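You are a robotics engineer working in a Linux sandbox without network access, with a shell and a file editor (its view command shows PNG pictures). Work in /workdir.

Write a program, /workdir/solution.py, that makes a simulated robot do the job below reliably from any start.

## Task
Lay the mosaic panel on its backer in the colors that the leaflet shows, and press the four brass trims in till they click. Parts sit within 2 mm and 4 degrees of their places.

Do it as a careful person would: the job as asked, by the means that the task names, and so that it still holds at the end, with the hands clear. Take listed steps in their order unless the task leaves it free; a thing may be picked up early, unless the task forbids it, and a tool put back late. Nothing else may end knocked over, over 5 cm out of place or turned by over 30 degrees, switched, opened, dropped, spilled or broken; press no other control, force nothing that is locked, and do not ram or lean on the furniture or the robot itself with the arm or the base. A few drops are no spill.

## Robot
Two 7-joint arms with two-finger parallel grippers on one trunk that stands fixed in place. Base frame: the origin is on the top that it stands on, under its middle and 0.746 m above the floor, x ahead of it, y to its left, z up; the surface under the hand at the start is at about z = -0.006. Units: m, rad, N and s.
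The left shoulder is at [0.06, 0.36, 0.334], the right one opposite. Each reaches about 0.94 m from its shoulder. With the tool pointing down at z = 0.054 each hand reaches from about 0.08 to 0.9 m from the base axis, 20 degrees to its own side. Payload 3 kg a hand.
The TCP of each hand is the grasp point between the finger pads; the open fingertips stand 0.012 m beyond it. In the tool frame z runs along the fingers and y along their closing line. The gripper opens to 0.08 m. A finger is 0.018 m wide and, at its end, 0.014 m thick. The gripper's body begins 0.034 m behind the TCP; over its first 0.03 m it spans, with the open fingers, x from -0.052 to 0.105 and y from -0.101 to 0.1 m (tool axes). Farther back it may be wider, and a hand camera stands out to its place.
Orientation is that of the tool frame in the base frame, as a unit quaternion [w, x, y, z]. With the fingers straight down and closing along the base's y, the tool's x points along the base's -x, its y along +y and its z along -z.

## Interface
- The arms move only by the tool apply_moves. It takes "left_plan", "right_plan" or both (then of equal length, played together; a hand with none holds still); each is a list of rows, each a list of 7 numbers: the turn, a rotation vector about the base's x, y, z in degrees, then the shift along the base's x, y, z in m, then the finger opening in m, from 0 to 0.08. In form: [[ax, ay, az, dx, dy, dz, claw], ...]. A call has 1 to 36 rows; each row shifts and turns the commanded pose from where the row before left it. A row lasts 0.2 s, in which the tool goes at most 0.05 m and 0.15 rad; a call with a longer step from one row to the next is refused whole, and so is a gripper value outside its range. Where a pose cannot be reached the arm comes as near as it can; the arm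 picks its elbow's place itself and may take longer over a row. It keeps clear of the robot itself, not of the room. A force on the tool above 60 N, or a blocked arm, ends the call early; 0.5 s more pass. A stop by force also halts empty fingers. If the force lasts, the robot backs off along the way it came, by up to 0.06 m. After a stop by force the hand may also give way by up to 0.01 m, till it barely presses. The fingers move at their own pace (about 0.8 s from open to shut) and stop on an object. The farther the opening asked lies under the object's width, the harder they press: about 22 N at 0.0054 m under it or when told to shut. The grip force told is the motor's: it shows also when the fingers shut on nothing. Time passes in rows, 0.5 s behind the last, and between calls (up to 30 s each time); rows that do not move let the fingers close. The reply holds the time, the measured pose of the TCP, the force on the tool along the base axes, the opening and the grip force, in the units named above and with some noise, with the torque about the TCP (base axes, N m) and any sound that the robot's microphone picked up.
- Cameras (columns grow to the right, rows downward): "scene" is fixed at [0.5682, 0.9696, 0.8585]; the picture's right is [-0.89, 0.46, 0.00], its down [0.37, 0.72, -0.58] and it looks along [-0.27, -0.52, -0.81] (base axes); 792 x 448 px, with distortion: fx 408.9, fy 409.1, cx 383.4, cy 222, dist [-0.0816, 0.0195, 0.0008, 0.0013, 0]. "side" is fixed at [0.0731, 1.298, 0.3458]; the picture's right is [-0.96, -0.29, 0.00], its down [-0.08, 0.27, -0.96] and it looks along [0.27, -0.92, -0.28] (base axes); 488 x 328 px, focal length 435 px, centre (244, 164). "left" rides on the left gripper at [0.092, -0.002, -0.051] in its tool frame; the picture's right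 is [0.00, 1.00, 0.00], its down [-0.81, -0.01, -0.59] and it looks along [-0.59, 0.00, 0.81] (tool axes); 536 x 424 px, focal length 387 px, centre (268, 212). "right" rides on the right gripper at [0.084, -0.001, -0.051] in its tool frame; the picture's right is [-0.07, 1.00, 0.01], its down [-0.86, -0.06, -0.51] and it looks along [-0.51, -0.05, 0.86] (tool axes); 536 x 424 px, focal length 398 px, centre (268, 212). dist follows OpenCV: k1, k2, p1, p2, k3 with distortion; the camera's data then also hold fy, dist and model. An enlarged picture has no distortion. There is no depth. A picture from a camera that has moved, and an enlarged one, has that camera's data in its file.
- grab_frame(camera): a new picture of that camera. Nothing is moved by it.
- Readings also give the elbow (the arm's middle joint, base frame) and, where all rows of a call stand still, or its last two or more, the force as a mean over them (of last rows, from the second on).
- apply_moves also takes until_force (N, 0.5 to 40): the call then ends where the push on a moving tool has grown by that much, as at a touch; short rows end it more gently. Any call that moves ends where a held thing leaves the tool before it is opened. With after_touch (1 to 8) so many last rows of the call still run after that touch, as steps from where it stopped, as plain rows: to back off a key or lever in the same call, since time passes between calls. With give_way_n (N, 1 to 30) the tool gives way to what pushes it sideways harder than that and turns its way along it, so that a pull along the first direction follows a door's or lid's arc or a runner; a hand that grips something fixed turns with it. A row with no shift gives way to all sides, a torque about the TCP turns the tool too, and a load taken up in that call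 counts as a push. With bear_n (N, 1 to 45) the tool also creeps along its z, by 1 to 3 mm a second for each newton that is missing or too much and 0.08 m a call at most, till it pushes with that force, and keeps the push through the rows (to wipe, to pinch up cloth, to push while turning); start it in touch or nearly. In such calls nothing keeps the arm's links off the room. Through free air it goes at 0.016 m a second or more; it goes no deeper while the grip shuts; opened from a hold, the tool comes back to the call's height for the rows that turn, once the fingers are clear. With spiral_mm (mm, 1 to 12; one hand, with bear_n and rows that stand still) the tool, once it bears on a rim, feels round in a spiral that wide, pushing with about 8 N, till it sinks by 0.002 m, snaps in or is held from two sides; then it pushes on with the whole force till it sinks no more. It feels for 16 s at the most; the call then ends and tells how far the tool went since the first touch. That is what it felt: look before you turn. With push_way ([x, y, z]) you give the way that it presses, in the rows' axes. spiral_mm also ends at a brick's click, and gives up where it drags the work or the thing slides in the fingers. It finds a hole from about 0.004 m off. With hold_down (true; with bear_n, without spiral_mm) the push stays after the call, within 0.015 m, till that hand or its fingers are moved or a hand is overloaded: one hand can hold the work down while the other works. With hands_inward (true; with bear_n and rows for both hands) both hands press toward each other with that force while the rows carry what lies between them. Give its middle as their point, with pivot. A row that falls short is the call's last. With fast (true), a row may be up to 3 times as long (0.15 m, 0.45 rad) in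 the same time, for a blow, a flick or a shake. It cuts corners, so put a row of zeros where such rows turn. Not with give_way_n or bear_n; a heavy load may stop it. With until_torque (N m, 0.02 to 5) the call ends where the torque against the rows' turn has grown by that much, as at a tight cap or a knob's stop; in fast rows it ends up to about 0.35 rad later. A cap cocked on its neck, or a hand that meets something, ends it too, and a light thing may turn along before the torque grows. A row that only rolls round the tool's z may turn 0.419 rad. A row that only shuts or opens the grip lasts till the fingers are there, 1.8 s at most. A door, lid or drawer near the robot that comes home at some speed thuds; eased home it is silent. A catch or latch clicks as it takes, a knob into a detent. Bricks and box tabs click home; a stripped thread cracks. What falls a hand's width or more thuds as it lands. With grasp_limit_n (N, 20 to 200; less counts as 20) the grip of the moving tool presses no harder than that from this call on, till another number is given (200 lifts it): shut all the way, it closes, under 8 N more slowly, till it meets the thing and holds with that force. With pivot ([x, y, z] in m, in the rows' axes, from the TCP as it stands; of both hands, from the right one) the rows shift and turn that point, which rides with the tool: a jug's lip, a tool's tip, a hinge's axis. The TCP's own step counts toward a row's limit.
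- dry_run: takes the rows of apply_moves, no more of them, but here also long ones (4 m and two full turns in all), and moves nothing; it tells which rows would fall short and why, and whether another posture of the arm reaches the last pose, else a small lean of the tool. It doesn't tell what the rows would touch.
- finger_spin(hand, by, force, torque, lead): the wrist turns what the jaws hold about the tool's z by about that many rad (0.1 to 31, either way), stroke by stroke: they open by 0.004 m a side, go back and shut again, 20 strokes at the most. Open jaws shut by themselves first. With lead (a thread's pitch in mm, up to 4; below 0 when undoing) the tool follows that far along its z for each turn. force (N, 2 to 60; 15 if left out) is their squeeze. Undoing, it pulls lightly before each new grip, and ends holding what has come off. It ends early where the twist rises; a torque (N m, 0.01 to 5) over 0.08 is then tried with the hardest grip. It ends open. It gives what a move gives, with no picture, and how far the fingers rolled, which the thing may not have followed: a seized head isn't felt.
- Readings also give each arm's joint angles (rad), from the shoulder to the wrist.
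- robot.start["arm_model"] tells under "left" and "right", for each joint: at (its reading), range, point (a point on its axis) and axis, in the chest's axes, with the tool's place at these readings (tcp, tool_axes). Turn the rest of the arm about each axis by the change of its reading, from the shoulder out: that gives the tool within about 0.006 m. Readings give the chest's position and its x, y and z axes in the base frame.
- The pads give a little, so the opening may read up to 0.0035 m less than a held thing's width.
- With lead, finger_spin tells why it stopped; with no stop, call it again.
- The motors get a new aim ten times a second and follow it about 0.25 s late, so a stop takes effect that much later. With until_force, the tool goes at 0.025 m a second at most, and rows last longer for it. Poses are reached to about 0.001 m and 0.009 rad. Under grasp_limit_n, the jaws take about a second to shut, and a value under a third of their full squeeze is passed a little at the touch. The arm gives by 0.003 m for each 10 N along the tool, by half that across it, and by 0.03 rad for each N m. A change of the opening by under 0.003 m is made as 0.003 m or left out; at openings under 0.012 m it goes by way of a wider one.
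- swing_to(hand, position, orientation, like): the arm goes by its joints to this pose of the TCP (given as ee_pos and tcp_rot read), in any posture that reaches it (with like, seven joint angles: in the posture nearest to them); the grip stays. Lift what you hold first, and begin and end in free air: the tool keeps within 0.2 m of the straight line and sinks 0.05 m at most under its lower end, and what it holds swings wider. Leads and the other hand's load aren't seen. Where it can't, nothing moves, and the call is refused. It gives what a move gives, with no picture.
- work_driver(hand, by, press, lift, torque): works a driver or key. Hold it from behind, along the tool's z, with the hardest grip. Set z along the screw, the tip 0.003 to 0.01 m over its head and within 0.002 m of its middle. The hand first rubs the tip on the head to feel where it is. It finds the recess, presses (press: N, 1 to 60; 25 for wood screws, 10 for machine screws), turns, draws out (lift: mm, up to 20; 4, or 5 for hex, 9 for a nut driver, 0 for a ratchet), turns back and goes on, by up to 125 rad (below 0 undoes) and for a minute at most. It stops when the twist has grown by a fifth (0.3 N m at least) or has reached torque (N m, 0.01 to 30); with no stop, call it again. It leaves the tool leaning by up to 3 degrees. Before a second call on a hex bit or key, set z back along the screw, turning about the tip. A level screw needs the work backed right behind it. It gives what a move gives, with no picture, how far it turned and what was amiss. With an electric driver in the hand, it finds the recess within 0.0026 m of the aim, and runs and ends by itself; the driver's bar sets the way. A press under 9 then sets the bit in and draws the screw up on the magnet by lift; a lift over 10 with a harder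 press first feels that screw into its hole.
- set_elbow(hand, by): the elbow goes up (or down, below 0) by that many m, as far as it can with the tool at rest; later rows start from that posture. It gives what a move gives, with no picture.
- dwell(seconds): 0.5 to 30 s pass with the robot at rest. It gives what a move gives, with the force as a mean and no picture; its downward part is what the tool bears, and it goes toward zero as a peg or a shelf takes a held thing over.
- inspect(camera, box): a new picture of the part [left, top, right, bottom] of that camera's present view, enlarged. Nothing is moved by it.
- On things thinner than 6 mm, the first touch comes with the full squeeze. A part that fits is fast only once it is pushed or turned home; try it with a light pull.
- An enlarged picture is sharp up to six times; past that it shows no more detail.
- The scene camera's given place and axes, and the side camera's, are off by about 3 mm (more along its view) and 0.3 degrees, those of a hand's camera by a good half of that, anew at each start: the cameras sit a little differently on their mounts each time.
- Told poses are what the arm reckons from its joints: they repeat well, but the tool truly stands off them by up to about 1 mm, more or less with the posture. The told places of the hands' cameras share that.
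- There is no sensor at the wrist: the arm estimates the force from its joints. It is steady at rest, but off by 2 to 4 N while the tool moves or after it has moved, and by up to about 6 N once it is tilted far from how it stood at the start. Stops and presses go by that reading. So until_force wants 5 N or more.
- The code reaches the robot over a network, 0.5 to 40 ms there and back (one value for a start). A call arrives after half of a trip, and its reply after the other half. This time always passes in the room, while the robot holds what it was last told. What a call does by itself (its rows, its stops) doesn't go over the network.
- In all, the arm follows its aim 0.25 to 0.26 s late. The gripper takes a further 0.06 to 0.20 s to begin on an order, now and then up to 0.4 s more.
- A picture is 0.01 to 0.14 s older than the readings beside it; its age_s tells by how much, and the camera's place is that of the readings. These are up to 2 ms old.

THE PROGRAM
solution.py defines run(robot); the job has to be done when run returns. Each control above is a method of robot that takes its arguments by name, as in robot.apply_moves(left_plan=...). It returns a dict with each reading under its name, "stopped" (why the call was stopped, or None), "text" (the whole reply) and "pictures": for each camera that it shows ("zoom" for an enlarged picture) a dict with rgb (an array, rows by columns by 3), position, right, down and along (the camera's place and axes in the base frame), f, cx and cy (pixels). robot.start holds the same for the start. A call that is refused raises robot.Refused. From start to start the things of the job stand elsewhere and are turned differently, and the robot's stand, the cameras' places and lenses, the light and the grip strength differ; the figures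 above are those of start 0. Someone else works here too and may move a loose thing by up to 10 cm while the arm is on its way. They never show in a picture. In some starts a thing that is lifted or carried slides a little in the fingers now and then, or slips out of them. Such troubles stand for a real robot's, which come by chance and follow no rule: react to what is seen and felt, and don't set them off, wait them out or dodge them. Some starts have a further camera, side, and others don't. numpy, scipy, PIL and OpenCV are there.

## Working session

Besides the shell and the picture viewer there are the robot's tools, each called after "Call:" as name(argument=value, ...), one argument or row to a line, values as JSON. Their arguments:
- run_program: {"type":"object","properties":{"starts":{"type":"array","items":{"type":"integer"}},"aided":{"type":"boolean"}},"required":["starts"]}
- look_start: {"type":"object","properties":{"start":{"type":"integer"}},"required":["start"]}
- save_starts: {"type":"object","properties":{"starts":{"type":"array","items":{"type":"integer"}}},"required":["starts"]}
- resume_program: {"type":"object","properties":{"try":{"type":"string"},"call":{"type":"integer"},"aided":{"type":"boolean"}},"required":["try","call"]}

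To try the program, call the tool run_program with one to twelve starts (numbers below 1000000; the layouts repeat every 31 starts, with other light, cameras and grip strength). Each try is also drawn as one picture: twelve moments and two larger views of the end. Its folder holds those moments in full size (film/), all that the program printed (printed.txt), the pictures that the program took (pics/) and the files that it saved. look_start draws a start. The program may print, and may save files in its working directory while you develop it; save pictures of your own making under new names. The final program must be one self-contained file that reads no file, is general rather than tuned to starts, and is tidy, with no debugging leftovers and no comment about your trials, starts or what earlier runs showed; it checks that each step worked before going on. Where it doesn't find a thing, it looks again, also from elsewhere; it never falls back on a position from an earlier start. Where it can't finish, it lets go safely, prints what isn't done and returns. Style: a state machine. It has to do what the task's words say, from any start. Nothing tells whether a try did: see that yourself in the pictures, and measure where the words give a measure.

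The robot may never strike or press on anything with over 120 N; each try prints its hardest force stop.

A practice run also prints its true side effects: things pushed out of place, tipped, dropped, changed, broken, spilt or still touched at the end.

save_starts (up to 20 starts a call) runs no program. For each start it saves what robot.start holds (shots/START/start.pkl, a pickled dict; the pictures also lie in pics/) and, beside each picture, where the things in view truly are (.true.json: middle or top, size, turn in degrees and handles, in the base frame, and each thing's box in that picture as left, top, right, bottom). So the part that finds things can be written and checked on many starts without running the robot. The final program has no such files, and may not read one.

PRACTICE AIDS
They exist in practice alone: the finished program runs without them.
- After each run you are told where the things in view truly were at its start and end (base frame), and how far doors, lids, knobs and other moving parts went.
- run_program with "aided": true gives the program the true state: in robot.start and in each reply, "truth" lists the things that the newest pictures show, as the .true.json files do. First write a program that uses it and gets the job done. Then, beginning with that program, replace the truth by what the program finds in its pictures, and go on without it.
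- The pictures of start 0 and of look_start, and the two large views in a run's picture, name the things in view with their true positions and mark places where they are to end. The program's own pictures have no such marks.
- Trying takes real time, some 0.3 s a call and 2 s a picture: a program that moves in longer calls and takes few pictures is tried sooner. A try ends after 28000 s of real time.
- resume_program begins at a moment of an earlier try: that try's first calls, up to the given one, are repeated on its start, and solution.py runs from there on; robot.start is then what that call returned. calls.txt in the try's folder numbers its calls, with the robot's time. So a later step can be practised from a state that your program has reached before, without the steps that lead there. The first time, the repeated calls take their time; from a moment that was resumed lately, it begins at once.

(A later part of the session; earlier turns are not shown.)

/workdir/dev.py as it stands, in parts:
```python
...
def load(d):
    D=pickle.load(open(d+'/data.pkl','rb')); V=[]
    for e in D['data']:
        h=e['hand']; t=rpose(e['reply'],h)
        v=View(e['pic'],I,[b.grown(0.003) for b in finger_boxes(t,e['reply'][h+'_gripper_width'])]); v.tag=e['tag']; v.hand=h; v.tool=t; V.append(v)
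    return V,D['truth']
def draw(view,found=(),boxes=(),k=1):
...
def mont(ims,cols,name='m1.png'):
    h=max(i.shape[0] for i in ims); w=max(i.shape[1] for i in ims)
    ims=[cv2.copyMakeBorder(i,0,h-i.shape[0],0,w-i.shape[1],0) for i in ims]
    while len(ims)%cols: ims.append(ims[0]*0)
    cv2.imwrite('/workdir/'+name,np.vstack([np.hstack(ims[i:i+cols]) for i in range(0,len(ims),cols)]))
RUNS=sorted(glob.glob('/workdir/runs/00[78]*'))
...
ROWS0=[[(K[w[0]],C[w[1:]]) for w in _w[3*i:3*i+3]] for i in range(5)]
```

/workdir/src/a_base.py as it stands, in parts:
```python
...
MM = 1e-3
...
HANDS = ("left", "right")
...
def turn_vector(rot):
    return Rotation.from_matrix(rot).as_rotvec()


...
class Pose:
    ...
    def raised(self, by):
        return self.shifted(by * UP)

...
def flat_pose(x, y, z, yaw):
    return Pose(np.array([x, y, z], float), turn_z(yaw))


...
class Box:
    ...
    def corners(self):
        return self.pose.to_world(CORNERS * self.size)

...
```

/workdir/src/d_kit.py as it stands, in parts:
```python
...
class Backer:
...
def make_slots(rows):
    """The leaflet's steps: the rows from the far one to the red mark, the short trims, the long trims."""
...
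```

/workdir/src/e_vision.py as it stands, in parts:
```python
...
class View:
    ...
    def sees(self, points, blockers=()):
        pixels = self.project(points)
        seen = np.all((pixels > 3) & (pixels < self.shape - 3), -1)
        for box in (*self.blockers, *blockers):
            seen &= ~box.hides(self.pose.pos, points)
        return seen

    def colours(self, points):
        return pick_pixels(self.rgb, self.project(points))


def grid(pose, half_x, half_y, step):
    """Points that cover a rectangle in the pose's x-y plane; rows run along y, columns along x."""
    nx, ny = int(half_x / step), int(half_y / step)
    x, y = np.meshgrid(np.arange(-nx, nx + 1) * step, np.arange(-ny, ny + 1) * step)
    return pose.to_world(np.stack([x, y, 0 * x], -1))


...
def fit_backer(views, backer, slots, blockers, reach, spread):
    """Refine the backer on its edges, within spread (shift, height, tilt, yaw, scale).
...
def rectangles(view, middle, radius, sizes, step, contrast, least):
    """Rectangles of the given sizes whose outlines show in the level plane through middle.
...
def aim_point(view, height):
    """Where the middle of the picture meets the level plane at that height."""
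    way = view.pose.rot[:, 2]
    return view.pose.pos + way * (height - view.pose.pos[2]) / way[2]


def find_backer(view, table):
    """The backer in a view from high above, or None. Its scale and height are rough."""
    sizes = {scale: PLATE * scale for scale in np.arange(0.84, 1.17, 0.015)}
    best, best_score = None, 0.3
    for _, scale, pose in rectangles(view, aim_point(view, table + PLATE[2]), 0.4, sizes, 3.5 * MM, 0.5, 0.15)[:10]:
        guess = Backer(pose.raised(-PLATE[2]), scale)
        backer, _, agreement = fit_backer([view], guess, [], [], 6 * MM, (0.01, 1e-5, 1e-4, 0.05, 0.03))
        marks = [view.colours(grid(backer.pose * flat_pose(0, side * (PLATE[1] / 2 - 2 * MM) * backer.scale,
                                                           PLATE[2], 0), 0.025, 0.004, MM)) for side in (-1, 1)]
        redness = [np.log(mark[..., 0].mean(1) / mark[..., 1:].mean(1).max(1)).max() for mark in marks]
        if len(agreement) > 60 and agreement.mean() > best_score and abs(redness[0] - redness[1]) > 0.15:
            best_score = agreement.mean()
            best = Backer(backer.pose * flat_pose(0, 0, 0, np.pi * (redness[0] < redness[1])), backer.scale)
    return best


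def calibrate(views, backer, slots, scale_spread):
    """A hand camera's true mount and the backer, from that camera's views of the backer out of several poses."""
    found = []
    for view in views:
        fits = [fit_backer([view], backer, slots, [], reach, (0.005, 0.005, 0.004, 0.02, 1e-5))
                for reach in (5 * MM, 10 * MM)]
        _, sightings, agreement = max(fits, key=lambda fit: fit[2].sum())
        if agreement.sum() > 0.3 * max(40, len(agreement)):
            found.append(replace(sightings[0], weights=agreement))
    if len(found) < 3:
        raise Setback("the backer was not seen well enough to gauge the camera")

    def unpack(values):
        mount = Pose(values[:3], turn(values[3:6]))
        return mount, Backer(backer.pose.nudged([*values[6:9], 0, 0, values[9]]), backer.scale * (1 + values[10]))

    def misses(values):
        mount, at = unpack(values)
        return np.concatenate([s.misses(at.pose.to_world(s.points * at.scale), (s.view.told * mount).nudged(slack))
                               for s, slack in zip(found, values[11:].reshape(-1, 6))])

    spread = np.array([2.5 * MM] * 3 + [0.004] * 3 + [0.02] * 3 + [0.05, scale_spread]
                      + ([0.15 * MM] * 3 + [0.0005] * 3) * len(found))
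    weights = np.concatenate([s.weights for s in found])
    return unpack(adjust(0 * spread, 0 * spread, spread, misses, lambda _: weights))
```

View /workdir/m1.png

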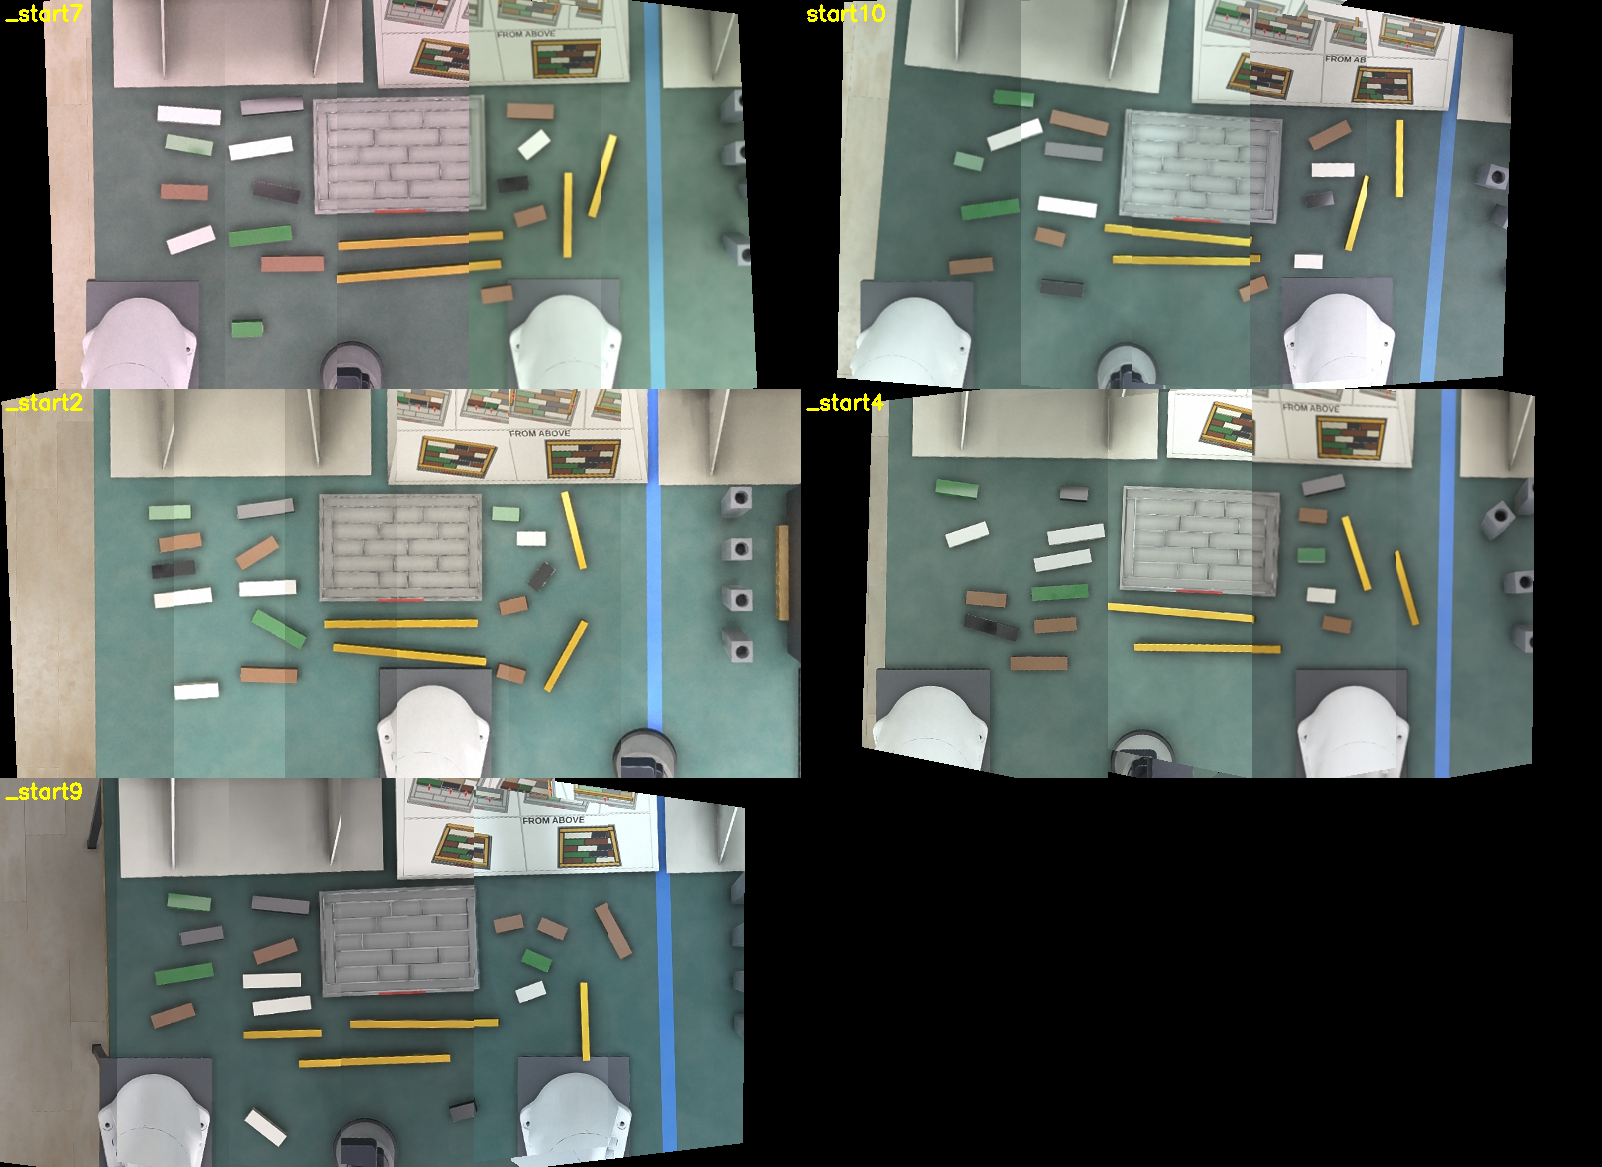

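View /workdir/m2.png

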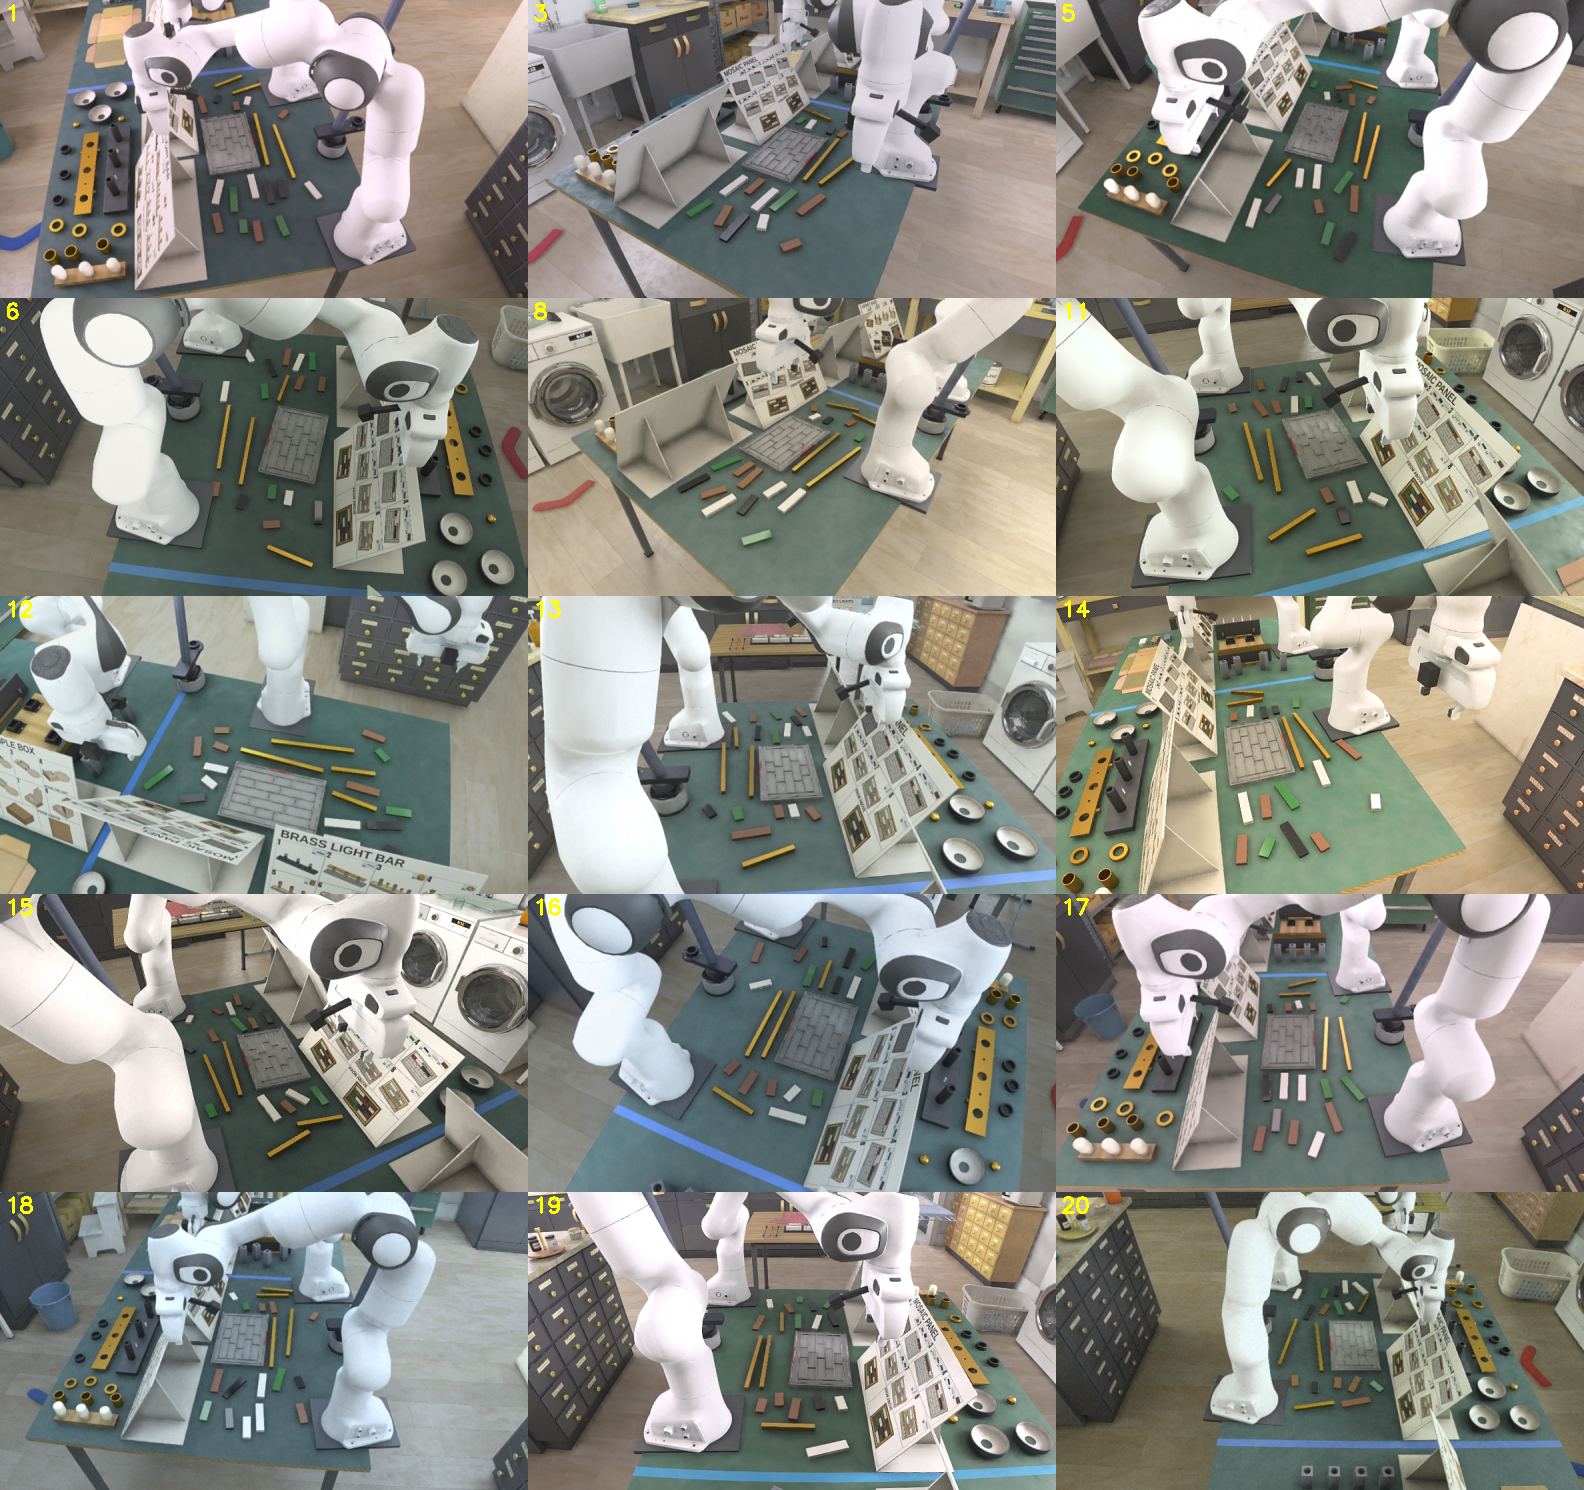

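```bash
cd /workdir && python - <<'E'
import re
s=open('src/e_vision.py').read()
a=s.index('def find_backer'); b=s.index('def calibrate')
s=s[:a]+'''def find_backer(view, table):
    """The backer in a view from high above, or None. Its scale and height are rough."""
    sizes = {scale: PLATE * scale for scale in np.arange(0.84, 1.17, 0.015)}
    for _, scale, pose in rectangles(view, aim_point(view, table + PLATE[2]), 0.4, sizes, 3.5 * MM, 0.5, 0.25)[:8]:
        guess = Backer(pose.raised(-PLATE[2]), scale)
        backer, _, agreement = fit_backer([view], guess, [], [], 6 * MM, (0.01, 1e-5, 1e-4, 0.05, 0.03))
        if not view.sees(backer.box.corners()).all() or agreement.mean() < 0.45:
            continue
        strip = view.colours(grid(backer.pose.raised(PLATE[2]), 0.025, PLATE[1] / 2 * backer.scale + 2 * MM, MM))
        redness = np.log(strip[..., 0].mean(1) + 10) - np.log(strip[..., 1].mean(1) + 10)
        near, far = redness[:8].max(), redness[-8:].max()
        if abs(near - far) > 0.25:
            return Backer(backer.pose * flat_pose(0, 0, 0, np.pi * (near < far)), backer.scale)
    return None


'''+s[b:]
open('src/e_vision.py','w').write(s)
E
cat > t1.py <<'E'
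from dev import *
ims=[]; S=make_slots(ROWS0); out={}
for d in RUNS:
    V,T=load(d); sc=np.sum([t['size'][0] for t in T])/np.sum([.275]+[SIZES[t['name'].split()[0]+' tile'][0] for t in T[1:]])
    print(d[-8:],T[0]['centre'],T[0]['foot_top_z'],T[0]['yaw'],round(T[0]['size'][0]/.275,4),round(sc,4))
    bs=[find_backer(v,0.0) for v in V if v.tag=='survey']
    print('  ',[(b.pose.pos[:2].round(3).tolist(),round(float(b.scale),3)) if b else None for b in bs])
    b=[b for b in bs if b][0]
    for h in HANDS:
        C_=[v for v in V if v.tag=='calib' and v.hand==h]
        if len(C_)<3: continue
        t=time.time(); m,b2=calibrate(C_,b,S,0.03)
        print('  ',h,len(C_),m.pos*1000,turn_vector(m.rot)*1000,b2.pose.pos,round(np.degrees(b2.pose.yaw),2),round(b2.scale,4),'%.1fs'%(time.time()-t))
        out[d,h]=(m.pos,m.rot,b2.pose.pos,b2.pose.rot,b2.scale)
        o=[]
        for v in C_:
            v.pose=v.told*m; b3,f,ag=fit_backer([v],b2,S,[],2*MM,(0.005,0.005,0.005,0.005,0.02,1e-5)[1:]); o.append('%.2f %s'%(ag.mean(),((b3.pose.pos-b2.pose.pos)*1000).round(1)))
            ims.append(draw(v,f))
        print('      ',*o)
mont(ims[:5]+ims[10:14],3); pickle.dump(out,open('cal.pkl','wb'))
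E
python -c "
from dev import *
V,T=load(RUNS[0]); print(T[:2])"; python t1.py
```

```text
[{'name': 'ribbed backer', 'centre': [0.37, -0.079, 0.006], 'size': [0.292, 0.19, 0.017], 'yaw': -89.0, 'tilt': 0, 'foot_top_z': [-0.003, 0.014]}, {'name': 'long white tile', 'centre': [0.381, 0.155, 0.002], 'size': [0.104, 0.024, 0.011], 'yaw': -81.0, 'tilt': 0, 'foot_top_z': [-0.003, 0.008]}]
7_start7 [0.37, -0.079, 0.006] [-0.003, 0.014] -89.0 1.0618 1.0635
   [None, ([0.365, -0.076], 1.062), ([0.366, -0.076], 1.063), ([0.368, -0.08], 1.06), None]
   left 5 [4.0285 3.1392 2.2133] [ 7.6532 -7.7112  3.6978] [ 0.3702 -0.0786 -0.0046] -89.36 1.0711 0.4s
       0.70 [-0.8 -0.2  0. ] 0.61 [-0.1 -0.9  0.3] 0.71 [ 0.1 -0.6 -0.2] 0.61 [-0.6 -0.6  0.8] 0.57 [-0.3  0.  -0.9]
   right 5 [ 0.8471  1.7907 -2.9967] [ 1.5224 -3.6865  4.9518] [ 0.3693 -0.0774 -0.0015] -89.31 1.0784 0.4s
       0.58 [-0.  -2.2 -1.1] 0.61 [ 0.3 -0.8  0.2] 0.59 [-0.2  0.1  0.9] 0.73 [-0.2 -0.  -1.1] 0.59 [-0.1  0.7 -2. ]
8_start0 [0.407, 0.365, 0.002] [-0.006, 0.009] -104.0 0.9236 0.9226
   [None, None, ([0.407, 0.367], 0.92), None, None, None]
   left 5 [ 1.7712  2.3582 -0.521 ] [ 0.8361 -3.3794 -6.2026] [ 0.4069  0.3651 -0.0047] -103.95 0.9399 0.4s
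       0.82 [-0.2  1.   0.9] 0.59 [-0.1 -0.  -0.2] 0.69 [ 0.9 -0.1 -0.8] 0.65 [ 0.2 -0.3  0.3] 0.66 [-0.3  0.2 -0.3]
_start10 [0.348, -0.124, 0.006] [-0.002, 0.014] -94.0 0.9782 0.9774
   [None, None, ([0.344, -0.121], 0.99), ([0.348, -0.125], 0.973), None]
   left 5 [3.3196 2.645  4.3529] [-1.3448  0.4309  5.4366] [ 0.3477 -0.1249 -0.0004] -94.02 0.9844 0.4s
       0.61 [-0.3  0.3  0. ] 0.54 [ 0.2  0.1 -0.9] 0.54 [ 0.5 -0.  -0.3] 0.63 [ 0.6  0.3 -0.4] 0.72 [-0.2 -0.5  0.8]
   right 5 [ 0.8106 -0.9871  0.6675] [-2.0484 -1.6898  0.5637] [ 0.3479 -0.1229 -0.0033] -93.9 0.9756 0.4s
       0.50 [-0.1  0.5  0.4] 0.56 [-0.4 -0.8  0.2] 0.56 [0.3 0.1 0.2] 0.70 [-0.8  0.5 -0.4] 0.66 [-0.1 -0.1 -1.8]
8_start2 [0.361, 0.415, -0.002] [-0.01, 0.006] -90.0 0.9964 0.9993
   [None, None, ([0.36, 0.417], 0.977), None, None, None]
   left 4 [ -0.3272   4.2349 -19.5108] [ 2.3052  0.7853 -2.6122] [0.3618 0.4185 0.0054] -89.65 1.0132 0.3s
       0.59 [ 0.2 -0.7 -1.9] 0.65 [-0.3 -0.1  0.1] 0.50 [ 0.4 -2.4  0.2] 0.58 [-0.2  0.2 -0.5]
8_start4 [0.372, -0.099, 0.0] [-0.008, 0.008] -92.0 0.9636 0.9599
   [None, ([0.367, -0.091], 0.928), ([0.369, -0.096], 0.952), None, None]
   left 5 [ 0.5878  2.6219 11.2844] [ 3.7283 -1.9552  4.4888] [ 0.3726 -0.0964 -0.0101] -92.44 0.9395 0.4s
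       0.63 [-0.3  0.   0.6] 0.51 [ 0.6 -0.5  0.5] 0.61 [ 1.  -0.1 -1.3] 0.62 [-0.7  0.9 -0.3] 0.69 [-0.4  0.8 -0.2]
   right 5 [-2.1893  6.1109 -2.1022] [ 5.2954 -3.1167 13.5026] [ 0.3723 -0.0951 -0.0021] -93.13 0.9584 0.4s
       0.58 [ 0.2  0.1 -0.8] 0.59 [-0.2 -0.6  0.2] 0.55 [ 0.2  0.3 -0.3] 0.65 [-0.1 -0.  -0.2] 0.55 [-0.2 -0.3 -0.3]
8_start9 [0.355, -0.058, 0.005] [-0.003, 0.013] -88.0 0.9855 0.9825
   [None, None, ([0.353, -0.052], 0.958), ([0.352, -0.057], 0.981), None, None]
   left 5 [ 3.75   -1.1509  7.4188] [  0.1491 -13.4153  12.3693] [ 0.3547 -0.0557 -0.0085] -88.63 0.9708 0.4s
       0.76 [-0.3  0.5  1.1] 0.75 [ 0.5 -1.3  0.4] 0.60 [-1.  -0.1  0.9] 0.78 [ 0.  -0.4  0.8] 0.66 [-0.3 -0.9 -0.8]
   right 5 [ 0.7435 -0.5501 -0.9254] [ 0.9617 -3.9278  5.9616] [ 0.3551 -0.056  -0.0028] -88.08 0.9919 0.4s
       0.75 [-0.4  0.6 -0.6] 0.68 [-0.4 -0.9 -0.6] 0.61 [ 0.  -1.   1.5] 0.78 [-0.2 -0.1  0.3] 0.67 [-0.3 -0.5 -0.3]
```

```bash
cd /workdir && python - <<'E'
from dev import *
for i in range(21):
    s=pickle.load(open(f'shots/{i}/start.pkl','rb'))
    print(i,[(h,round(s['pictures'][h]['f']),s['pictures'][h]['rgb'].shape[:2],s['pictures'][h]['cx'],s['pictures'][h]['cy'],s['pictures'][h].get('dist')) for h in HANDS])
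V,T=load(RUNS[3]); S=make_slots(ROWS0)
b=Backer(flat_pose(*T[0]['centre'][:2],T[0]['foot_top_z'][0],np.radians(T[0]['yaw'])),0.9993)
ims=[]
for v in V:
    if v.tag=='calib' and v.hand=='left':
        b3,f,ag=fit_backer([v],b,S,[],5*MM,(0.005,0.005,0.005,0.02,1e-5)); print(ag.mean(),(b3.pose.pos-b.pose.pos)*1000,turn_vector(b3.pose.rot@b.pose.rot.T)*1000)
        ims.append(draw(v,[replace(f[0],weights=ag)],k=1.6))
mont(ims,2)
E
```

```text
0 [('left', 387, (424, 536), 268.0, 212.0, None), ('right', 398, (424, 536), 268.0, 212.0, None)]
1 [('left', 370, (424, 536), 268.0, 212.0, None), ('right', 334, (424, 536), 268.0, 212.0, None)]
2 [('left', 330, (424, 536), 268.0, 212.0, None), ('right', 389, (424, 536), 268.0, 212.0, None)]
3 [('left', 349, (424, 536), 268.0, 212.0, None), ('right', 333, (424, 536), 268.0, 212.0, None)]
4 [('left', 386, (424, 536), 268.0, 212.0, None), ('right', 358, (424, 536), 268.0, 212.0, None)]
5 [('left', 333, (424, 536), 268.0, 212.0, None), ('right', 375, (424, 536), 268.0, 212.0, None)]
6 [('left', 333, (424, 536), 268.0, 212.0, None), ('right', 355, (424, 536), 268.0, 212.0, None)]
7 [('left', 320, (424, 536), 268.0, 212.0, None), ('right', 352, (424, 536), 268.0, 212.0, None)]
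8 [('left', 382, (424, 536), 268.0, 212.0, None), ('right', 402, (424, 536), 268.0, 212.0, None)]
9 [('left', 352, (424, 536), 268.0, 212.0, None), ('right', 399, (424, 536), 268.0, 212.0, None)]
10 [('left', 369, (424, 536), 268.0, 212.0, None), ('right', 393, (424, 536), 268.0, 212.0, None)]
11 [('left', 378, (424, 536), 268.0, 212.0, None), ('right', 366, (424, 536), 268.0, 212.0, None)]
12 [('left', 397, (424, 536), 268.0, 212.0, None), ('right', 398, (424, 536), 268.0, 212.0, None)]
13 [('left', 370, (424, 536), 268.0, 212.0, None), ('right', 391, (424, 536), 268.0, 212.0, None)]
14 [('left', 387, (424, 536), 268.0, 212.0, None), ('right', 353, (424, 536), 268.0, 212.0, None)]
15 [('left', 364, (424, 536), 268.0, 212.0, None), ('right', 384, (424, 536), 268.0, 212.0, None)]
16 [('left', 321, (424, 536), 268.0, 212.0, None), ('right', 388, (424, 536), 268.0, 212.0, None)]
17 [('left', 338, (424, 536), 268.0, 212.0, None), ('right', 365, (424, 536), 268.0, 212.0, None)]
18 [('left', 321, (424, 536), 268.0, 212.0, None), ('right', 320, (424, 536), 268.0, 212.0, None)]
19 [('left', 388, (424, 536), 268.0, 212.0, None), ('right', 329, (424, 536), 268.0, 212.0, None)]
20 [('left', 374, (424, 536), 268.0, 212.0, None), ('right', 340, (424, 536), 268.0, 212.0, None)]
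0.6752230253762919 [-0.0983 -0.0949 -1.6993] [-0.5902 -2.6682  1.9716]
0.6150037003269714 [-0.5584  0.544  -1.3841] [-3.8371 -1.8163  6.2254]
0.626830548029979 [ 1.1418 -5.5512  0.0307] [-12.2424  -9.1844  -9.6752]
0.6364577238461165 [ 1.9781 -0.4072  0.0216] [5.9306 4.5564 2.8741]
```

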